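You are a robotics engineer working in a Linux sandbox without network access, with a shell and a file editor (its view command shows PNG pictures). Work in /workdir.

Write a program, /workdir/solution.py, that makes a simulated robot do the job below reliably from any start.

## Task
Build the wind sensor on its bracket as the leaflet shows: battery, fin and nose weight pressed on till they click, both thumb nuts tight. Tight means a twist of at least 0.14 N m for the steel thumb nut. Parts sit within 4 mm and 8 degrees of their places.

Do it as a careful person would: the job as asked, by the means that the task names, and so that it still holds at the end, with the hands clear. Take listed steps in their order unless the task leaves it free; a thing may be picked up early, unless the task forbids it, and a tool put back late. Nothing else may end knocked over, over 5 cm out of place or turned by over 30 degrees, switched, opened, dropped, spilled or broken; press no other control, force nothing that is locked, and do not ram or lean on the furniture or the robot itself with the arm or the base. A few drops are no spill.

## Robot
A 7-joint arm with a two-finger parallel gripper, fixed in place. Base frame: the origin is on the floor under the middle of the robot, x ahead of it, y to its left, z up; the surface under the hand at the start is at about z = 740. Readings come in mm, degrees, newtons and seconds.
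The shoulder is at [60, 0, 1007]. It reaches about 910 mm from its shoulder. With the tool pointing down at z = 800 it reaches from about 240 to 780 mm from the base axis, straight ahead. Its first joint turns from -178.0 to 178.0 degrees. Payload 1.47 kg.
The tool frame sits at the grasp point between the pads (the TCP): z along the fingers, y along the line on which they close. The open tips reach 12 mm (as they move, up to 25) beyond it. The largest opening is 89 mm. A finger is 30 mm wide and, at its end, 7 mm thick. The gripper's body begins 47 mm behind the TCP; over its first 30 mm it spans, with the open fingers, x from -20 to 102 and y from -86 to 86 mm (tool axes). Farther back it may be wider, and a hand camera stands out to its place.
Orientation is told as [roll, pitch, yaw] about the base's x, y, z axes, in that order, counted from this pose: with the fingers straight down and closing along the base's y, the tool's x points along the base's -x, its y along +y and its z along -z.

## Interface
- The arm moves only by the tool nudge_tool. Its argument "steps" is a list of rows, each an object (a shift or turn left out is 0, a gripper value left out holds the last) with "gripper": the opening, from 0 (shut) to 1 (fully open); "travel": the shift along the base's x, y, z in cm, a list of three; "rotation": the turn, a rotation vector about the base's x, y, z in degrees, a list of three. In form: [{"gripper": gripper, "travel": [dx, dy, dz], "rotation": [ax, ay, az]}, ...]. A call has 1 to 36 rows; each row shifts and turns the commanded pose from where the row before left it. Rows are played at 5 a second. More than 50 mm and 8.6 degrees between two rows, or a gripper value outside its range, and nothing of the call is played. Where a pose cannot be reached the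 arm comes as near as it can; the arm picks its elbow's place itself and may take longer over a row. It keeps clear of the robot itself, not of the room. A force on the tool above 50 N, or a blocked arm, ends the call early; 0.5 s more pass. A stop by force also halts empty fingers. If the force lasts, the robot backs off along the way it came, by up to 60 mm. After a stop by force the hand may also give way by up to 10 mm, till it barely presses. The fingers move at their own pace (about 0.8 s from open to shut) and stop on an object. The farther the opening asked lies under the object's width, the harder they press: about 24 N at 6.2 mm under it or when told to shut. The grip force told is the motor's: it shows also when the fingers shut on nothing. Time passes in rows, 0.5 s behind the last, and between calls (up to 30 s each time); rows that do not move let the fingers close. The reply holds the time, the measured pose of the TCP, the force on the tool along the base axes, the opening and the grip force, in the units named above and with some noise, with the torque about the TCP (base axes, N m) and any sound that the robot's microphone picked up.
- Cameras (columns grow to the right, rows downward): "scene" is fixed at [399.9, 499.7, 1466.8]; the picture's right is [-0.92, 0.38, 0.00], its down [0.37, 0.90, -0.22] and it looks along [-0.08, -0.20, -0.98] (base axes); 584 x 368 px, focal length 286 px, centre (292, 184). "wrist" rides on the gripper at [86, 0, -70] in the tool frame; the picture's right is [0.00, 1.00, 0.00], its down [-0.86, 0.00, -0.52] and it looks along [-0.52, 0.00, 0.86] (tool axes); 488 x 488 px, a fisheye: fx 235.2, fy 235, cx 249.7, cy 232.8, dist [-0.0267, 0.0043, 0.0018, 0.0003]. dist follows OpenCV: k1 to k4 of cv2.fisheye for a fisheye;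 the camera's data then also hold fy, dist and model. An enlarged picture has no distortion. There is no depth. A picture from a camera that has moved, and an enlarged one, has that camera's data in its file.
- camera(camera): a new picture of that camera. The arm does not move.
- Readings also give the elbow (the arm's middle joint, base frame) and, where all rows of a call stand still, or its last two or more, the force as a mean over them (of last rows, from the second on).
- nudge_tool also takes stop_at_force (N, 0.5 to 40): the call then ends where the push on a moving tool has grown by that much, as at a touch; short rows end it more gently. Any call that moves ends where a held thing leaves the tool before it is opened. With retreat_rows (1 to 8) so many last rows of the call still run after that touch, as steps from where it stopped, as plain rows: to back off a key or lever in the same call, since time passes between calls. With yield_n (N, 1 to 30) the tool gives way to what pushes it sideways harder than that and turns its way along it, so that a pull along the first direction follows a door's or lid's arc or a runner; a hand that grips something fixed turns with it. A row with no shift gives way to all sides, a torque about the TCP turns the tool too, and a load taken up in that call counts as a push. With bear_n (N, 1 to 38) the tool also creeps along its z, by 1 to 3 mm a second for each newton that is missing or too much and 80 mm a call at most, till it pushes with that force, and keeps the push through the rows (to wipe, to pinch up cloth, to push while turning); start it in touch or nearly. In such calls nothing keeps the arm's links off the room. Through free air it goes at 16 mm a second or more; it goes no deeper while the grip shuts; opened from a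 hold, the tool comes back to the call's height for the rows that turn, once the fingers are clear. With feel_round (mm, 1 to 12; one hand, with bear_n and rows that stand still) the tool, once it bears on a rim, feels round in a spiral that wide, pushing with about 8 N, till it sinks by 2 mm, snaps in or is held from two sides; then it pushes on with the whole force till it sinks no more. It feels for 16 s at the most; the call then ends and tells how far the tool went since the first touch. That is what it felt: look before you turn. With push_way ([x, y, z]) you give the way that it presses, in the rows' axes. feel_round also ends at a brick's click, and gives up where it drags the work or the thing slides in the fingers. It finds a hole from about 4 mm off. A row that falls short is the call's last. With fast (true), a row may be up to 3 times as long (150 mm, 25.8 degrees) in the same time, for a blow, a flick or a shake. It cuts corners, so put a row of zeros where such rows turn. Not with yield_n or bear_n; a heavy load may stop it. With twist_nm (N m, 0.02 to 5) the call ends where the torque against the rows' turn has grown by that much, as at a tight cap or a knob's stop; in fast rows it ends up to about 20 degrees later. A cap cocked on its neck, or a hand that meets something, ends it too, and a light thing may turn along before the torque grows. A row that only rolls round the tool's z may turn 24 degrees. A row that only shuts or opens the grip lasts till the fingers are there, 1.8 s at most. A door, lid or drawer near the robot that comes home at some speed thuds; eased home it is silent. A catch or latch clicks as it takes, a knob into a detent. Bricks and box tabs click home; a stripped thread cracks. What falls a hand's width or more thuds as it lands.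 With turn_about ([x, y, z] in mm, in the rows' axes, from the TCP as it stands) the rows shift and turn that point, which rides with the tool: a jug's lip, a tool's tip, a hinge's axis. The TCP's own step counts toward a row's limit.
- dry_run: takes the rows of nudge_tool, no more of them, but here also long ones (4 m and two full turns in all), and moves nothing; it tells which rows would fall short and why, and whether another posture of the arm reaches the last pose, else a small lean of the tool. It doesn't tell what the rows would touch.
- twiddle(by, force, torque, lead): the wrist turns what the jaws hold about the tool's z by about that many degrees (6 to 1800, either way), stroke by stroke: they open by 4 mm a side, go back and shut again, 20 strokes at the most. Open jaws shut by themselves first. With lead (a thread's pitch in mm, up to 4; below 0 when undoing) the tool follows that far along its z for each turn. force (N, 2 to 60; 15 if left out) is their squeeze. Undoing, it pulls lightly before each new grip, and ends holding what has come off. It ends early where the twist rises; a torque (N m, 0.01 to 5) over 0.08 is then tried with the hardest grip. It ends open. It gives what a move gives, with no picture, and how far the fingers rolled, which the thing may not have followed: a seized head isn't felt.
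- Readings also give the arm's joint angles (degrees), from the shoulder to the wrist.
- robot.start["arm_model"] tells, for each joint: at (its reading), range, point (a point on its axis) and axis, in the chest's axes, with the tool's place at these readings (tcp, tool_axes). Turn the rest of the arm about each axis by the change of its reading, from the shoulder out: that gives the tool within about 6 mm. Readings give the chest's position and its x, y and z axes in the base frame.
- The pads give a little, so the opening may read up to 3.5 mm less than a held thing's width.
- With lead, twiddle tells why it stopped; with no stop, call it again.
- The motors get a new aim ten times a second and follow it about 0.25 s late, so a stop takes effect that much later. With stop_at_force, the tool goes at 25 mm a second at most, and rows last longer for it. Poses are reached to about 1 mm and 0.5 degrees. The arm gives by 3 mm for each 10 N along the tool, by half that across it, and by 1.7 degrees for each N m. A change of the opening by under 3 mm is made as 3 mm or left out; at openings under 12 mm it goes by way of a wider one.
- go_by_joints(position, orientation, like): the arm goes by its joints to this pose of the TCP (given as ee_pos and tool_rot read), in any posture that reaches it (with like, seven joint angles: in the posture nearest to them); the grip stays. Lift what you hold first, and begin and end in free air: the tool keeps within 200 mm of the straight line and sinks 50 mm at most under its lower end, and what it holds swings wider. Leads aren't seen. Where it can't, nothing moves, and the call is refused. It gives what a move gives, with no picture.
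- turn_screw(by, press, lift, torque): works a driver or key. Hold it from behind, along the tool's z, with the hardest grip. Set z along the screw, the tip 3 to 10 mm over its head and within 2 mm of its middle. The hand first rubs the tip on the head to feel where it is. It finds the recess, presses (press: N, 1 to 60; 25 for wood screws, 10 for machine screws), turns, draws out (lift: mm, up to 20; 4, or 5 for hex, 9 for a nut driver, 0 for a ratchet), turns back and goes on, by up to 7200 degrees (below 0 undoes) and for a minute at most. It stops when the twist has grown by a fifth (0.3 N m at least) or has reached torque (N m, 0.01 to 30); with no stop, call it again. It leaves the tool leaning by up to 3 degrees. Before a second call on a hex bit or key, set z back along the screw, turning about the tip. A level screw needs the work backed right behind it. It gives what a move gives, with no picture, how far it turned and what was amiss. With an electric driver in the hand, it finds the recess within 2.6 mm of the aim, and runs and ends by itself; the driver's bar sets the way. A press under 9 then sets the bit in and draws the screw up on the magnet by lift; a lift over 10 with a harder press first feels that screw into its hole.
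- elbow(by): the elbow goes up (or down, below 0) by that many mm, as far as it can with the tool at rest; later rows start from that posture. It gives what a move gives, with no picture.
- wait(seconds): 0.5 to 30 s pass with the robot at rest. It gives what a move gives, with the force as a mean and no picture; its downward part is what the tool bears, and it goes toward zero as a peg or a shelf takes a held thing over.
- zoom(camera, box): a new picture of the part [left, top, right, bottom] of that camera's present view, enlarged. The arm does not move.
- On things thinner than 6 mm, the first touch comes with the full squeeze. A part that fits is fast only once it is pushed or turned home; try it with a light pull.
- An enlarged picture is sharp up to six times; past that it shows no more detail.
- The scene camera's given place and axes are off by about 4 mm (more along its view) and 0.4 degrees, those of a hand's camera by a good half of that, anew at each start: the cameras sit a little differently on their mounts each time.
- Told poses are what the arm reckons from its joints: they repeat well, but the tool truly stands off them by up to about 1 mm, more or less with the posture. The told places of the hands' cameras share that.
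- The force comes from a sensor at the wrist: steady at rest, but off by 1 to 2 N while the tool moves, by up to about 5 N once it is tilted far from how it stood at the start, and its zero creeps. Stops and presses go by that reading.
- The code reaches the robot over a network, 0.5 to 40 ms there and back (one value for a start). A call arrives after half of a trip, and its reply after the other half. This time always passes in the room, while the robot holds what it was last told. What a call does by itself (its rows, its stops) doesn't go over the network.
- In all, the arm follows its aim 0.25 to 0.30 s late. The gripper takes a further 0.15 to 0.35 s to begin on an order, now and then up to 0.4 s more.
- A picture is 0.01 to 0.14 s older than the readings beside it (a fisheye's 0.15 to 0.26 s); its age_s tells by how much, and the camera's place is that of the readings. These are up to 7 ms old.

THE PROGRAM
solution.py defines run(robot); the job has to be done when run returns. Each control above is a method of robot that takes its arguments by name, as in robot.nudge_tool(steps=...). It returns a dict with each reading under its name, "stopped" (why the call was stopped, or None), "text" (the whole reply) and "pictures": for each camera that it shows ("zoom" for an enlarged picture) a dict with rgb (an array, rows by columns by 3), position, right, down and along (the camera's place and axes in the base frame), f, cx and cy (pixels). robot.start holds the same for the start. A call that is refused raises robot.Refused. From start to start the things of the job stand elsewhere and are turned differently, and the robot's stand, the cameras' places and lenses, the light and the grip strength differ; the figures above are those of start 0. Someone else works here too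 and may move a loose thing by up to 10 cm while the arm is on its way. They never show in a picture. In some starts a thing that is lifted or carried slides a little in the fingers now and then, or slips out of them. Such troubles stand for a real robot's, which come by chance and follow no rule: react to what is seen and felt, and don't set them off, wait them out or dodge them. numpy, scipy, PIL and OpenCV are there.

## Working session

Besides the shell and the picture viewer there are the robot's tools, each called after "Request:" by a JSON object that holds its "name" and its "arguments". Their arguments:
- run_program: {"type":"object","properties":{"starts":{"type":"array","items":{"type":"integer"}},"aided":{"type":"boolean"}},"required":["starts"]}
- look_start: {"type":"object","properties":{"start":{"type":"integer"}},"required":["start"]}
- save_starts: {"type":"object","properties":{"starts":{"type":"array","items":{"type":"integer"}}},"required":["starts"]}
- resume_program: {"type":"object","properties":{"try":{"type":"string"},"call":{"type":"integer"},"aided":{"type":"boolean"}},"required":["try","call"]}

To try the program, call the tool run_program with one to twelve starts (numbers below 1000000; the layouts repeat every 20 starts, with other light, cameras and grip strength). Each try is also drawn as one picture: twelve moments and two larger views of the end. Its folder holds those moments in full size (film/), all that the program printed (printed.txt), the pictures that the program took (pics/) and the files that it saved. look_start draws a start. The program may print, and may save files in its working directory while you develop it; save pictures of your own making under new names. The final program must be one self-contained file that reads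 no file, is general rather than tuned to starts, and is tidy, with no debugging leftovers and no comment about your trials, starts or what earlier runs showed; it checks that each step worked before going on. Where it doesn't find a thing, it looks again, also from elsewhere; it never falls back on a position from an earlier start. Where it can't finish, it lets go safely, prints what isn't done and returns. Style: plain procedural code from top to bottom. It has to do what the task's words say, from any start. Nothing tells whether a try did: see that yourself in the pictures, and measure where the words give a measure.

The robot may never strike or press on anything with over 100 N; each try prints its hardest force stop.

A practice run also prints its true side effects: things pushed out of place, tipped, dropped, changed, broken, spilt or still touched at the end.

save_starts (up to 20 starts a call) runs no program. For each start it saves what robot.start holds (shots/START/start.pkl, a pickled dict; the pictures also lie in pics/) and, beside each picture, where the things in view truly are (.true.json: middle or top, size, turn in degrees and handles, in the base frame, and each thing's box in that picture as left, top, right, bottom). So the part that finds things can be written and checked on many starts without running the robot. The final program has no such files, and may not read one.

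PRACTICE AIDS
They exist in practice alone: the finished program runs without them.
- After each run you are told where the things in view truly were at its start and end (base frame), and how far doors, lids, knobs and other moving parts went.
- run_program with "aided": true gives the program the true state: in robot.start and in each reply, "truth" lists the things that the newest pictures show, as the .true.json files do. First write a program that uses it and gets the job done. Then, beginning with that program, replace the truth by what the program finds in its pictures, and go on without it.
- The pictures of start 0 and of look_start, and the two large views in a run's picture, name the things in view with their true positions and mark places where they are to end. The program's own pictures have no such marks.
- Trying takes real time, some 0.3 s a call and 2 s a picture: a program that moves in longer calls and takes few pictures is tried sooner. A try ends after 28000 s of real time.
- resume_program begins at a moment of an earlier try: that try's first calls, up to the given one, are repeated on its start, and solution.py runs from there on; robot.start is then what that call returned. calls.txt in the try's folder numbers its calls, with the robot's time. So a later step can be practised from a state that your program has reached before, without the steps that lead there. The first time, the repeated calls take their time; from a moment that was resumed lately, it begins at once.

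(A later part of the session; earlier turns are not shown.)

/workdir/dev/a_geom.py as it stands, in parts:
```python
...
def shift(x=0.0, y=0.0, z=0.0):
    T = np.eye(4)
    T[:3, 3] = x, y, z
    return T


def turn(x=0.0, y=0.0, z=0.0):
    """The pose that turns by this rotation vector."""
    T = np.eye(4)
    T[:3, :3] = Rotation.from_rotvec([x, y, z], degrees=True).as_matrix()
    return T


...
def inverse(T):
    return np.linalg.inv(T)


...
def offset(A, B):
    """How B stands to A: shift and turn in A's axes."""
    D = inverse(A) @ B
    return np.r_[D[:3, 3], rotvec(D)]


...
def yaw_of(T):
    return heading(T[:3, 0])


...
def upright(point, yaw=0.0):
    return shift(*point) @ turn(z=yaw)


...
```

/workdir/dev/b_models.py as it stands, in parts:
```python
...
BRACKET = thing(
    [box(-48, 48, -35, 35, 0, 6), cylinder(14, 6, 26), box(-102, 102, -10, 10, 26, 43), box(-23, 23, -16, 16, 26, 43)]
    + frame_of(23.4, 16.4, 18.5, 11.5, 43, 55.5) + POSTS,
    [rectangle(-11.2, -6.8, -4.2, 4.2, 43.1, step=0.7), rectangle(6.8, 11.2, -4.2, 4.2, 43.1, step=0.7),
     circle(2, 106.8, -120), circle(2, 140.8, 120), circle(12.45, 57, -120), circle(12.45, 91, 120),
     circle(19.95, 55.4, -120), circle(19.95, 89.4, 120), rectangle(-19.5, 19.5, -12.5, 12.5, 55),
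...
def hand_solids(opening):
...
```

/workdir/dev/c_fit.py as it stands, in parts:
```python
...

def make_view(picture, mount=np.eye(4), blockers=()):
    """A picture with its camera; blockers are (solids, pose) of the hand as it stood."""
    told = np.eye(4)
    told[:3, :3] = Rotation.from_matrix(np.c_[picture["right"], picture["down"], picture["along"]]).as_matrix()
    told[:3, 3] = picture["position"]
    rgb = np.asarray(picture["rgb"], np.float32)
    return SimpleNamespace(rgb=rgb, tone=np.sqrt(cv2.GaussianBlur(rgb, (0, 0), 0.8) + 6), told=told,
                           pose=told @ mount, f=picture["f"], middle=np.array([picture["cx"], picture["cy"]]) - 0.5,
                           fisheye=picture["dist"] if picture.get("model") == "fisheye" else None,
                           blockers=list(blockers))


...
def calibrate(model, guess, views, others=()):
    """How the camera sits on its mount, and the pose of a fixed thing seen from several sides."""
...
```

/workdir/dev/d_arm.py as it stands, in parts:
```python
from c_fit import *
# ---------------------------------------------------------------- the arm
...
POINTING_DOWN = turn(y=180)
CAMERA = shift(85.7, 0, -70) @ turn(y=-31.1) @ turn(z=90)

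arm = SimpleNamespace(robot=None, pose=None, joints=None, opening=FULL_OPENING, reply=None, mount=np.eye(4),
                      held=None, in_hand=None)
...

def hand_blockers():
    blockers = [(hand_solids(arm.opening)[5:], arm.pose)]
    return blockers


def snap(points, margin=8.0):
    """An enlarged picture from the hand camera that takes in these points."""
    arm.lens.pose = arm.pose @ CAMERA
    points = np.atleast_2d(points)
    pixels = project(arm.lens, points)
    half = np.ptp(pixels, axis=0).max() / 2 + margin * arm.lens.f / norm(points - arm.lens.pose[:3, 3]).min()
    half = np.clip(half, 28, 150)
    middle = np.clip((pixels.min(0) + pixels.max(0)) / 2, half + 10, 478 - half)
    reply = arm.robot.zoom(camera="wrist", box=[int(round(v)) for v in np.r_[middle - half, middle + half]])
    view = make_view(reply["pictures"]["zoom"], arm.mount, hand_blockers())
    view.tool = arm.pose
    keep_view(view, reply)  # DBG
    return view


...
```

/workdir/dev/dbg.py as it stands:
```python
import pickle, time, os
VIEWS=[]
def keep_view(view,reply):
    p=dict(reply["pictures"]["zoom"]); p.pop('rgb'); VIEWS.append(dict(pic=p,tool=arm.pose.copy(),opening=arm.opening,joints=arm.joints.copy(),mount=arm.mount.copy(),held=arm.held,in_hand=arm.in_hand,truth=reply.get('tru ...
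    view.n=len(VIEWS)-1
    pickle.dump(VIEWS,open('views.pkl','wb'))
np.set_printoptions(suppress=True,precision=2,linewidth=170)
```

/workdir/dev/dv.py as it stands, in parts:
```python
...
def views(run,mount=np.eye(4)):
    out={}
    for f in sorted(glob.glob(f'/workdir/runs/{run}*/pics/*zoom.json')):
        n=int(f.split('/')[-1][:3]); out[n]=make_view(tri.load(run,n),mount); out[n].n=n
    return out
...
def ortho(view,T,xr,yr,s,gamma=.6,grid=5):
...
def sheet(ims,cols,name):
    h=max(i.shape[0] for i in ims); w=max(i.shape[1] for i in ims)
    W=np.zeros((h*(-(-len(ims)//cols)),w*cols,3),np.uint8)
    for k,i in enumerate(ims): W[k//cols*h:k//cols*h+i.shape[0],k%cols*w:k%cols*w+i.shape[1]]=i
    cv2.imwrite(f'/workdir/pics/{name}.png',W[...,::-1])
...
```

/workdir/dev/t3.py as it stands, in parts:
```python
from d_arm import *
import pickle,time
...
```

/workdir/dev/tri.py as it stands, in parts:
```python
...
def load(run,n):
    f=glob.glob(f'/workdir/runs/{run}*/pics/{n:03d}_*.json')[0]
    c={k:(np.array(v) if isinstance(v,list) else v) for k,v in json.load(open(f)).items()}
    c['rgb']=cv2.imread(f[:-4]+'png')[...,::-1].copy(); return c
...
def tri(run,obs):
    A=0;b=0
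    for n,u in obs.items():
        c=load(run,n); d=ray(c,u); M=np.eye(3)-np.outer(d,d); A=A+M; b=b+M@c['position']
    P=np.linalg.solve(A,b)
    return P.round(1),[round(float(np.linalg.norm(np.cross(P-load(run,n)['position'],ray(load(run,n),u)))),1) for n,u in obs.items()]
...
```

```bash
cd /workdir; head -60 runs/007_start0/printed.txt | sed 's/\([0-9]\)\.[0-9]\{5,\}/\1/; s/  */ /g' | cut -c1-150; python3 -c "
import sys; sys.path.insert(0,'dev')
from dv import *
V=pickle.load(open('runs/007_start0/views.pkl','rb'))
A=[];b=[]
for v in V[::6]:
    p=v['pic']; T=v['tool']; print(T[:3,3],T[:3,:3].T@(p['position']-T[:3,3]),T[:3,:3].T@p['along']*57.3,T[:3,:3].T@p['right']*57.3)
"
```

```text
wind cup 111 0 0 [ 82.8 28.1 -1.8 94.6 1.2 57.4 149.6] [ 81.34 28.04 0. 94.7 0.09 57.3 150.32]
wind cup 106 35 1 [ 62.1 3.6 13.3 140.8 74.7 16.7 79.6] [ 75.03 3.56 0.22 140.66 75.46 17.37 79.31]
wind cup 171 0 2 [75.2 27.4 7.8 96.4 -4.3 56.6 93.6] [81.75 27.1 -0. 96.5 -0.08 56.43 90.92]
wind cup 176 30 3 [52.2 41.8 13.4 77.6 19.2 74.2 59.7] [61.2 41.14 0.22 77.11 27.59 76.56 55.23]
wind cup 231 0 4 [67. 27.1 17. 97.7 -9.2 57. 36.3] [81.39 26.11 -0. 97.87 -0.15 56.41 30.4 ]
skip wind cup 261 25 no free way for the hand
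wind cup 291 0 5 [ 57.8 28.7 27.4 97.7 -15.3 57.4 -20.3] [ 80.79 26.01 -0. 98.12 -0.05 55.9 -30.16]
wind cup 351 0 6 [ 49.1 32.5 38. 95.9 -22.4 59.3 -76.6] [ 80.26 26.98 0. 96.54 0.1 56.42 -90.77]
wind cup 356 30 7 [ 79.5 37.6 29.4 88.3 -47.3 76.2 -51.3] [101.61 33.84 -0.23 89.89 -31.1 68.03 -59.64]
wind cup 411 0 8 [ 44.7 37. 45.9 93.2 -29.5 62.5 -132.3] [ 80.73 28.23 -0. 94.56 -0.38 57.25 -150.14]
wind cup 416 35 9 [ 47.6 4.8 39.7 140.3 -77.9 20.3 -77.9] [ 87.05 3.63 -0.22 140.61 -75.11 17.59 -79.29]
cup stand 98 0 10 [ 61.6 29.6 8. 86. -4.5 64.7 152. ] [ 67.81 29.26 -0. 86.14 -0.11 64.53 149.38]
cup stand 93 35 13 [ 41.8 0.4 17.2 141. 66.5 20.7 86.1] [ 58.98 0.3 -0.02 141.06 66.73 20.84 85.84]
cup stand 158 0 16 [55.9 31.5 15.1 83.4 -8.7 65.9 94.2] [67.39 30.72 -0. 83.55 -0.12 65.52 89.16]
cup stand 163 30 19 [35.7 54. 21.4 54.6 10.1 85.7 65.4] [46.12 52.5 0.21 54.04 26.09 88.26 58.82]
cup stand 218 0 22 [ 49.8 35. 24.7 80.1 -14.5 68.5 38. ] [67.72 32.68 0. 80.48 0.35 67.21 29.51]
skip cup stand 248 25 no free way for the hand
cup stand 278 0 25 [ 43.4 36.8 34.9 80.8 -21.3 68.9 -17.6] [ 68.4 32.11 0. 81.56 0.28 66.24 -29.79]
cup stand 338 0 28 [ 36.4 38.6 45.3 83. -28.1 69.7 -73.2] [ 68.84 30.53 0. 84.12 0.2 65.04 -89.41]
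cup stand 343 30 31 [ 70.1 45.6 33.7 72.5 -50.6 86.5 -53. ] [ 91.21 40.75 -0.23 74.37 -29.23 76.92 -62.23]
cup stand 398 0 34 [ 29.4 42.3 55.6 84.2 -35.6 72.3 -129.4] [ 68.46 29.28 -0. 86.04 0. 64.59 -149.82]
cup stand 403 35 37 [ 17.8 0.8 59.7 140.9 -66.8 21.3 -85.8] [ 77.35 0.34 0.02 141. -66.15 20.69 -86.16]
skip bearing 102 0 no free way for the hand
bearing 97 35 40 [ 25. -0.1 42. 145.7 79.9 17.2 75.4] [ 67.15 -0.15 -0.11 145.79 79.97 17.01 75.41]
bearing 162 0 41 [ 44.6 23.6 32.3 109. -16.1 51.8 102.7] [ 73.84 20.23 -0. 109.43 -0.41 50.23 92.02]
bearing 167 30 42 [21.1 38.5 40. 94.7 4.8 65.1 67.1] [52.54 31.93 0.15 93.54 28.76 70.4 51.98]
bearing 222 0 43 [ 31. 25.2 46.1 111.8 -22.6 52.5 46.3] [ 72.93 18.08 -0. 112.62 0.01 49.32 30.74]
skip bearing 252 25 no free way for the hand
bearing 282 0 44 [ 21.5 29.7 55.7 111.6 -30.2 54.5 -10.2] [ 71.27 18.01 -0. 112.91 -0.04 49. -30.78]
bearing 342 0 45 [ 16. 39.4 64.7 107.1 -41. 60.8 -64.7] [ 70.51 20.28 -0. 109.64 0.05 50.02 -91.69]
bearing 347 30 46 [ 50.7 38. 52.1 100.4 -58. 80.1 -43. ] [ 92.17 26.22 -0.15 102.99 -32.73 63.72 -56.76]
bearing 402 0 47 [ 15.4 47.8 70.7 103.1 -49.3 67. -119.5] [ 71.32 22.34 -0. 106.45 -0.02 51.19 -150.44]
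bearing 407 35 48 [-10.9 14.8 90.4 145.2 -88.4 30.3 -73.2] [ 76.89 0.07 0.09 145.75 -79.74 16.74 -75.68]
steel thumb nut 82 0 49 [ -20.4 46.1 83.7 121.5 -52.3 64.2 -172.7] [ 53.37 9.28 -0. 125.49 0.31 45. 150.78]
steel thumb nut 77 35 50 [-83.9 22.6 129.5 164.1 55.6 1.8 90.4] [ 47.95 -13.33 -1.33 160.04 81.8 16.87 72.23]
steel thumb nut 142 0 51 [-97. -8. 151. 128.6 5.5 44.3 87.5] [ 54.32 6.95 -0. 128.69 -0.03 44.04 91.57]
steel thumb nut 147 30 52 [-123.2 -22.3 151.1 111.6 38.7 70.6 40.4] [ 30.98 19.54 -0.02 112.66 29.04 65.42 47. ]
steel thumb nut 202 0 53 [-94.8 -6.4 148. 130.8 4.8 44.1 27.2] [ 53.45 5.37 -0. 130.9 0. 43.93 30.77]
steel thumb nut 232 25 54 [-107.4 -44.5 149.6 74.7 17.7 91.2 -10.8] [52.51 40.63 0. 75.29 0.07 88.96 0.22]
steel thumb nut 262 0 55 [-93. -6.3 144.5 130.8 5.1 44.2 -34.5] [ 51.72 5.09 0. 130.94 -0.22 43.99 -30.6 ]
steel thumb nut 322 0 56 [-99. -8.6 149.4 128.1 6. 44.5 -96. ] [ 50.85 7.33 0. 128.2 -0.3 44.25 -91.41]
steel thumb nut 327 30 57 [-76.3 -16.4 149.8 121.3 -24.7 56.3 -57.7] [ 75.2 14.4 0.07 120.57 -33.13 59.86 -51.61]
steel thumb nut 382 0 58 [ -99.9 -10.7 151. 125.2 7.1 45.8 -156.2] [ 51.76 9.39 -0. 125.23 -0.2 45.55 -150.87]
steel thumb nut 387 35 59 [-92.4 15.3 151.6 160.1 -87.5 23.7 -69.3] [ 57.06 -13.46 1.39 160.33 -83.66 16.62 -70.3 ]
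rotor hub 65 0 60 [-94.8 -11.3 127.8 120.6 11.1 53. 141.8] [ 35.05 7.11 0. 120.72 -0.11 52.17 150.14]
rotor hub 60 35 61 [-112.5 33.4 121.1 169. -9.9 6.7 137.1] [ 25.14 -20.86 -1.45 163.15 67.42 20.94 82.71]
rotor hub 125 0 62 [-82. -16.6 113.2 119.9 19.1 54.8 75.8] [ 34.9 6.93 -0. 120.57 0.36 52.39 89.6 ]
rotor hub 130 30 63 [-128.3 -33.4 129.1 100.3 48.2 84.4 34.4] [ 10.5 23.12 0.01 102.57 26.92 71.96 47.88]
rotor hub 185 0 64 [-92.8 -12.1 125.6 120.1 12.1 53.5 21.5] [ 35.07 7.15 0. 120.43 -0.13 52.45 30.47]
rotor hub 215 25 65 [-133.3 -61.2 146.9 39.6 24.8 109.3 -9.6] [ 34.92 57.66 0. 40.96 0.09 106.46 -0.38]
rotor hub 245 0 66 [-104.6 -9.3 138.3 120.3 7.7 52.9 -35.4] [ 35.09 6.99 -0. 120.47 -0.02 52.52 -29.77]
rotor hub 305 0 67 [-109.4 -8.6 143.3 120.7 6.4 52.3 -94.7] [ 35.11 7. 0. 120.71 -0.08 52.17 -89.92]
rotor hub 310 30 68 [-90. -19.3 148.1 112.9 -20.4 62.1 -59.7] [ 60.93 16.81 0.04 112.14 -30.48 65.84 -52.6 ]
rotor hub 365 0 69 [-111.9 -8. 145.9 121. 5.5 52.1 -154.1] [ 35.05 6.66 0. 121.07 -0.27 51.9 -149.86]
rotor hub 370 35 70 [-107.4 22.9 154.6 162. -75.9 30.2 -78. ] [ 44.94 -21.05 1.45 163.22 -66.89 20.87 -83.37]
sensor battery 55 0 71 [-114.9 -20.6 136. 108.4 16.7 57.3 138.4] [ 25.5 15.33 -0. 108.89 -0.27 55.52 150.18]
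sensor battery 50 35 72 [-109. 21.9 122.5 159. 30.3 5.9 111. ] [ 17.19 -11.05 -0.84 153.83 69.56 19.73 82.57]
sensor battery 115 0 73 [-112.2 -21.9 132.7 108.3 18.9 57.8 77. ] [ 25.49 15.55 -0. 108.84 -0.02 55.54 90.12]
sensor battery 120 30 74 [-149.6 -37.3 142.5 87.7 45.9 85.2 40.6] [ 2.57 31.4 0.11 89.6 27.04 75.56 51.17]
sensor battery 175 0 75 [-119.9 -19.4 141.8 108.4 13.9 57. 20.4] [ 25.53 15.54 -0. 108.91 -0.12 55.59 30.22]
[148.5 583.3 874. ] [ 85.32  -0.74 -70.6 ] [-29.63   0.01  49.05] [ 0.05 57.3   0.02]
[158.5 576.  873. ] [ 84.95   0.48 -70.6 ] [-29.64   0.03  49.04] [ 0.1  57.3   0.03]
[290.  563.  913.3] [ 85.    -0.69 -70.5 ] [-29.58   0.09  49.07] [ 0.08 57.3  -0.05]
[297.1 568.4 915.4] [ 86.05  -0.97 -70.55] [-29.65   0.05  49.03] [ 0.05 57.3  -0.02]
[294.7 576.3 914.5] [ 86.52   0.09 -70.76] [-29.66   0.02  49.02] [ 0.04 57.3  -0.  ]
[281.3 573.9 913.9] [ 85.39   0.78 -70.7 ] [-29.65   0.01  49.03] [ 0.03 57.3   0.  ]
[283.3 566.  913.7] [ 84.73   0.62 -70.75] [-29.57   0.05  49.08] [ 0.08 57.3  -0.02]
[310.3 493.2 854.9] [ 85.9   -0.73 -70.84] [-29.63   0.07  49.04] [ 0.07 57.3  -0.03]
[160.8 443.4 846.6] [ 84.72  -0.42 -69.96] [-29.63   0.09  49.04] [ 0.06 57.3  -0.07]
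[387.  427.  859.3] [ 86.05  -0.06 -71.15] [-29.68   0.12  49.02] [ 0.08 57.3  -0.09]
[455.1 276.9 895.5] [ 85.12  -0.04 -70.55] [-29.63   0.07  49.04] [ 0.11 57.3  -0.02]
[455.1 277.6 897.8] [ 86.38   0.29 -70.6 ] [-29.68   0.05  49.02] [ 0.03 57.3  -0.05]
[456.9 128.4 870.8] [ 84.73  -0.06 -70.08] [-29.65   0.05  49.03] [ 0.09 57.3   0.  ]
[477.9 332.3 881.4] [ 85.83   1.01 -70.69] [-29.66   0.03  49.03] [ 0.07 57.3   0.  ]
[538.1 136.3 894.9] [ 84.77  -0.3  -70.2 ] [-29.57  -0.    49.08] [ 0.02 57.31  0.02]
[680.7 274.8 953.4] [ 86.24  -0.63 -70.65] [-29.61   0.08  49.06] [ 0.05 57.3  -0.06]
[648.  298.  952.6] [ 86.22   0.65 -70.65] [-29.67   0.06  49.03] [ 0.09 57.3  -0.01]
[635.3 279.2 953.2] [ 85.35   0.6  -70.26] [-29.65   0.02  49.03] [ 0.05 57.3   0.01]
[666.6  72.3 904.8] [ 84.79   0.2  -70.  ] [-29.59   0.01  49.07] [ 0.04 57.3   0.01]
[711.8 221.9 874.5] [ 85.53   0.58 -69.91] [-29.66   0.04  49.03] [ 0.1  57.3   0.01]
```

```bash
cd /workdir/dev
python3 - <<'E'
import re
s=open('d_arm.py').read()
s=s.replace("CAMERA = shift(85.7, 0, -70) @ turn(y=-31.1) @ turn(z=90)","CAMERA = shift(85.7, 0, -70) @ turn(y=-31.15) @ turn(z=90)")
s=s.replace('''    view = make_view(reply["pictures"]["zoom"], arm.mount, hand_blockers())
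    view.tool = arm.pose
''','''    view = hand_view(reply["pictures"]["zoom"])
''')
s=s.replace('''def hand_blockers():
    blockers = [(hand_solids(arm.opening)[5:], arm.pose)]
    return blockers
''','''def hand_view(picture):
    """A view from the hand camera, tied to the tool's pose and corrected for how the camera sits."""
    view = make_view(picture)
    view.tool = view.pose @ inverse(CAMERA)
    view.tool[:3, 3] = arm.pose[:3, 3]
    view.told = view.tool @ CAMERA
    view.pose = view.told @ arm.mount
    view.blockers = [(hand_solids(arm.opening)[5:], view.tool)]
    return view
''')
open('d_arm.py','w').write(s)
s=open('c_fit.py').read()
s=s.replace("def make_view(picture, mount=np.eye(4), blockers=()):","def make_view(picture):").replace('"""A picture with its camera; blockers are (solids, pose) of the hand as it stood."""','"""A picture with its camera; blockers are the (solids, pose) of the hand as it stood."""').replace("pose=told @ mount","pose=told").replace("blockers=list(blockers))","blockers=[])")
open('c_fit.py','w').write(s)
s=open('dv.py').read()
s=s.replace("from c_fit import *","from d_arm import *").replace("out[n]=make_view(tri.load(run,n),mount); out[n].n=n","out[n]=make_view(tri.load(run,n)); out[n].n=n; out[n].pose=out[n].told@mount")
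s+='''
def runviews(run,mount=None,only=None):
    d=glob.glob(f'/workdir/runs/{run}*')[0]; V=pickle.load(open(d+'/views.pkl','rb')); fs=sorted(glob.glob(d+'/pics/*zoom.png'))[-len(V):]; out=[]
    for k,(v,f) in enumerate(zip(V,fs)):
        if only is not None and k not in only: out.append(None); continue
        arm.pose=v['tool']; arm.opening=v['opening']; arm.mount=v['mount'] if mount is None else mount
        w=hand_view({**v['pic'],'rgb':cv2.imread(f)[...,::-1]}); w.n=k; w.name=v.get('name'); w.rec=v; out.append(w)
    return out
'''
open('dv.py','w').write(s)
E
cat > t2.py <<'E'
from dv import *
V=views('006'); vs=[v for n,v in V.items() if n<48]
mount,B=calibrate(BRACKET,upright((530,347.3,740),-44.6),vs)
print(offset(np.eye(4),mount),B[:3,3],yaw_of(B)); pickle.dump((mount,B),open('cal0.pkl','wb'))
V=runviews('007',mount)
hub=upright((455,277,740),-60); vane=upright((658,277,740),-69); st=upright((289,571,740),-45); fin=upright((776,158,740),-53)
ims=[ortho(V[62],hub@shift(z=14),(-30,30),(-30,30),8),ortho(V[67],hub@shift(z=14),(-30,30),(-30,30),8),ortho(V[61],hub@turn(z=120+90)@turn(x=90),(-30,30),(-15,45),8),ortho(V[41],upright((226,513,762)),(-15,15),(-15,15),16,grid=2),
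ortho(V[40],upright((226,513,740),97+90)@turn(x=90),(-20,20),(-10,30),12,grid=2),ortho(V[50],upright((340,366,740),77+90)@turn(x=90),(-20,20),(-10,30),12,grid=2),ortho(V[110],upright((857,192,740),38+90)@turn(x=90),(-20,20),(-10,30),12,grid=2),ortho(V[108],fin@turn(x=90),(-50,50),(-5,95),4.8)]
sheet(ims,4,'m1')
print([(v.n,v.name) for v in V[76:]])
ims=[ortho(V[k],vane@shift(z=z),(-100,100),(-20,20),4.8) for k,z in ((93,16),(96,28),(102,10),(90,16))]+[ortho(V[105],vane@turn(x=90),(-100,100),(-5,35),4.8),ortho(V[99],vane@turn(x=90),(-100,100),(-5,35),4.8)]
a=np.vstack(ims); b=np.vstack([ortho(V[k],st@shift(z=z),(-100,100),(-60,60),4.8) for k,z in ((10,20),(22,23))])
sheet([a,b],2,'m2')
E
python3 t2.py
```

```text
[ 2.55 -0.92  0.71 -0.04 -0.39  0.14] [530.55 347.83 740.  ] -44.9782340898636
[(76, 'sensor battery'), (77, 'sensor battery'), (78, 'sensor battery'), (79, 'sensor battery'), (80, 'sensor battery'), (81, 'vane arm'), (82, 'vane arm'), (83, 'vane arm'), (84, 'vane arm'), (85, 'vane arm'), (86, 'vane arm'), (87, 'vane arm'), (88, 'vane arm'), (89, 'vane arm'), (90, 'vane arm'), (91, 'vane arm'), (92, 'vane arm'), (93, 'vane arm'), (94, 'vane arm'), (95, 'vane arm'), (96, 'vane arm'), (97, 'vane arm'), (98, 'vane arm'), (99, 'vane arm'), (100, 'vane arm'), (101, 'vane arm'), (102, 'vane arm'), (103, 'vane arm'), (104, 'vane arm'), (105, 'vane arm'), (106, 'vane arm'), (107, 'vane arm'), (108, 'tail fin'), (109, 'tail fin'), (110, 'nose weight'), (111, 'nose weight'), (112, 'hand'), (113, 'hand'), (114, 'hand'), (115, 'hand'), (116, 'hand')]
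```

View /workdir/pics/m1.png

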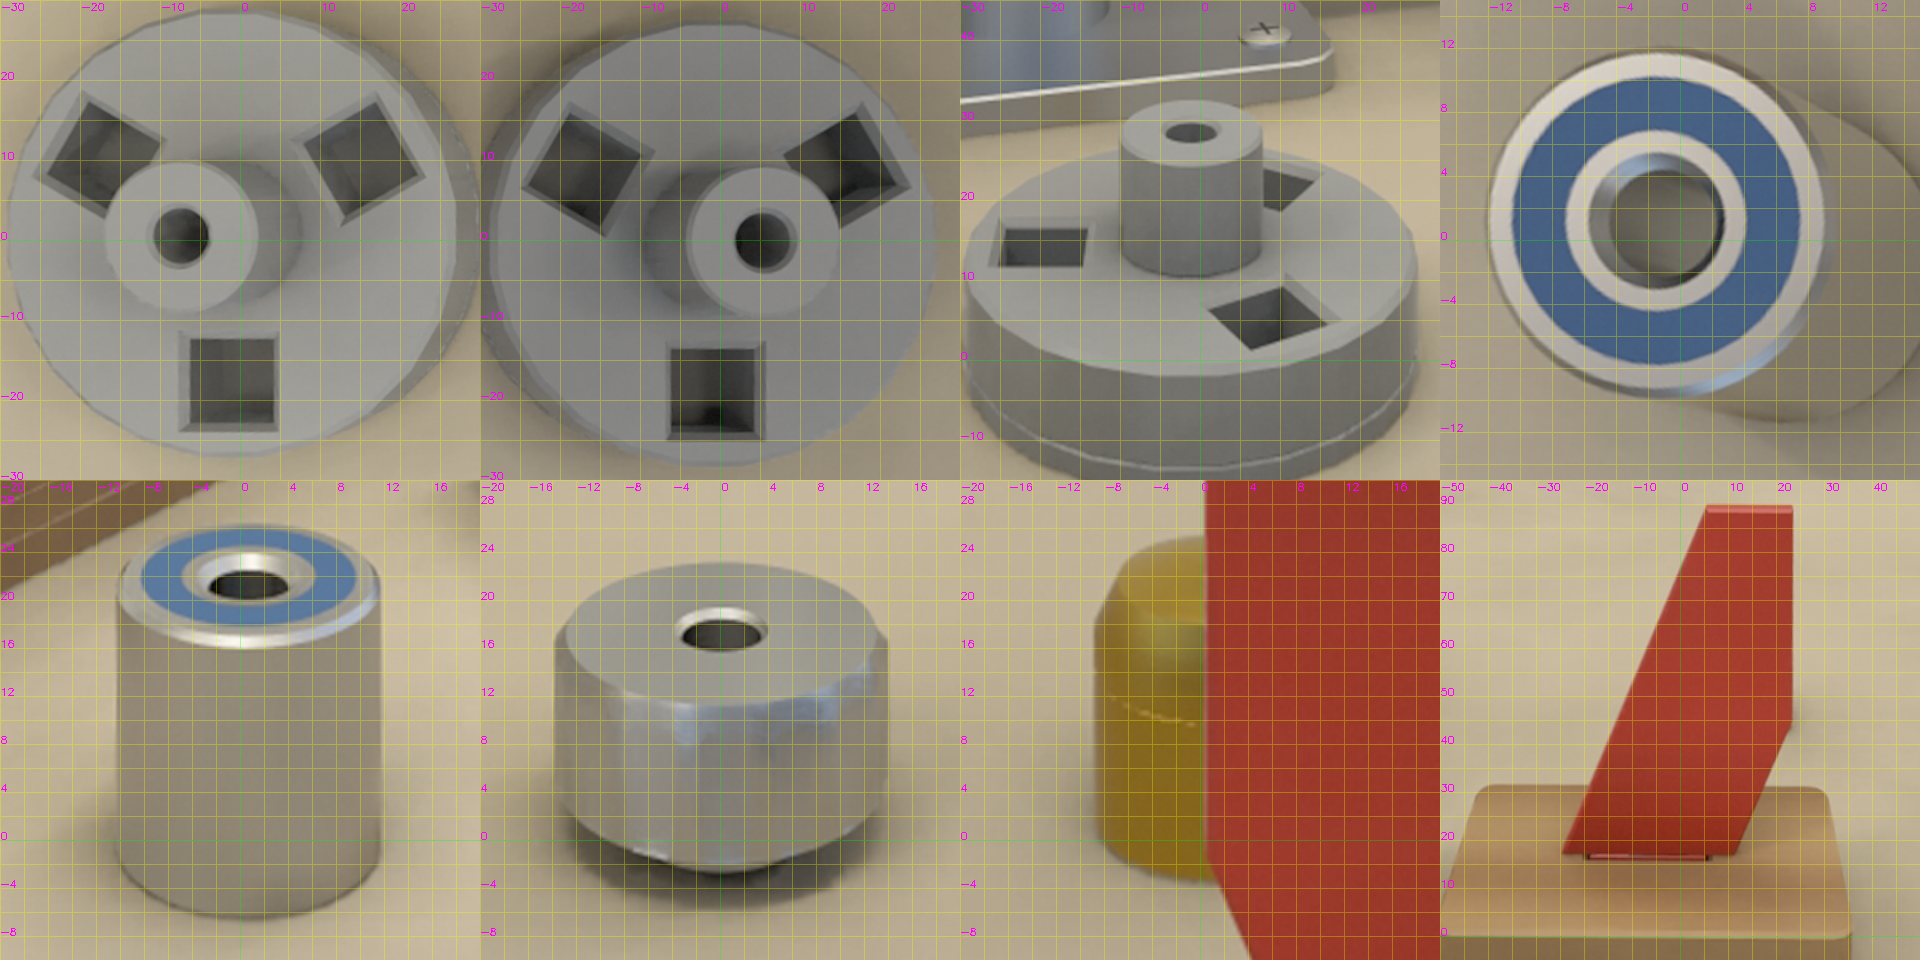

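View /workdir/pics/m2.png

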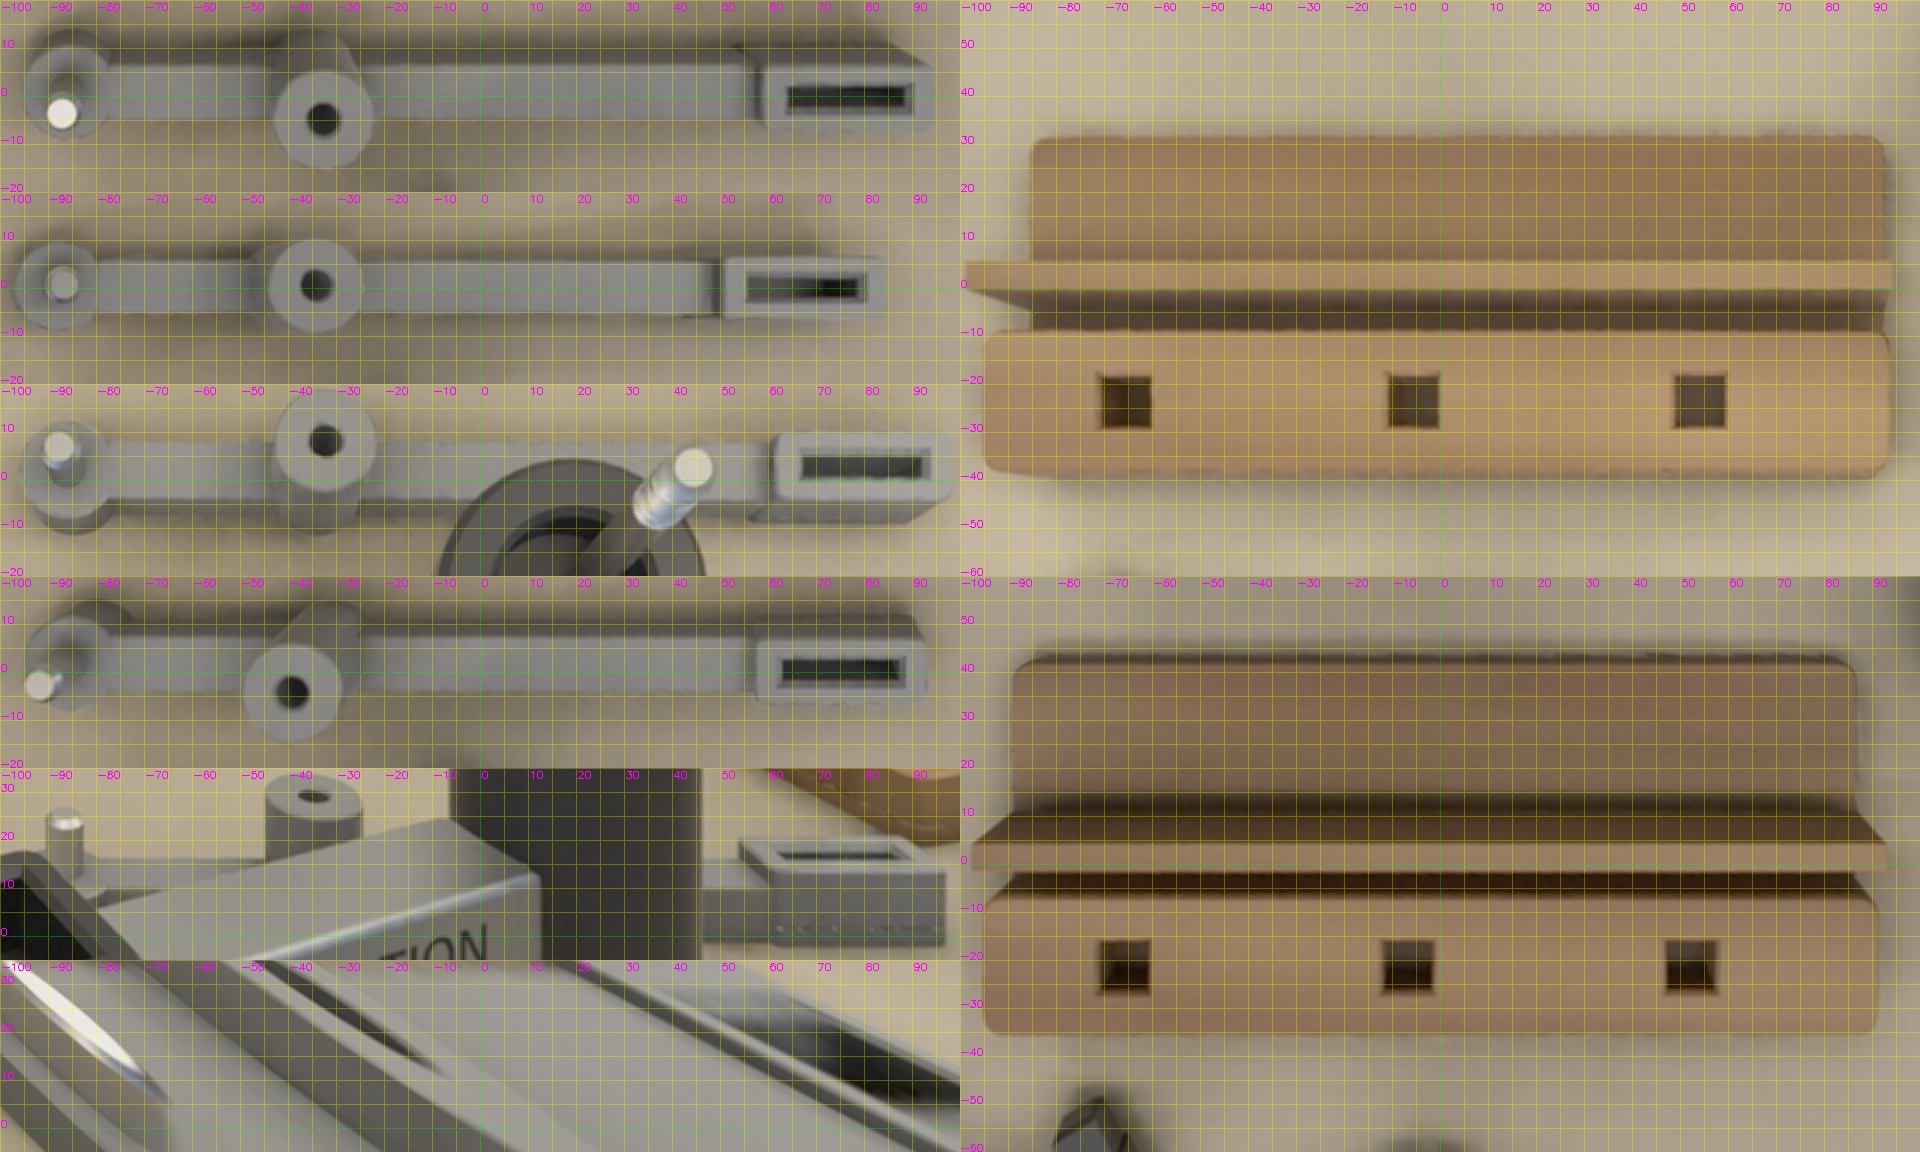

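```bash
cd /workdir; ls dev runs; wc -l dev/*.py; cat dev/build.sh
```

```text
dev:
a_geom.py
b_models.py
base.py
build.sh
c_fit.py
cal0.pkl
d_arm.py
dbg.py
dv.py
e1.py
gr.py
lay.py
mont.py
t1.py
t2.py
t3.py
tri.py

runs:
002_start1
003_start1
004_start0
005_start0
006_start0
007_start0
  180 dev/a_geom.py
   57 dev/b_models.py
   58 dev/base.py
  146 dev/c_fit.py
  259 dev/d_arm.py
    7 dev/dbg.py
  104 dev/dv.py
   21 dev/e1.py
   21 dev/gr.py
   25 dev/lay.py
    9 dev/mont.py
    8 dev/t1.py
   13 dev/t2.py
   12 dev/t3.py
   21 dev/tri.py
  941 total
#!/bin/bash
cd /workdir/dev
for f in $(ls [a-m]_*.py) dbg.py "$@"; do grep -v '^from [a-m]_[a-z]* import \*' $f; echo; echo; done > ../solution.py
python3 -m py_compile ../solution.py
```

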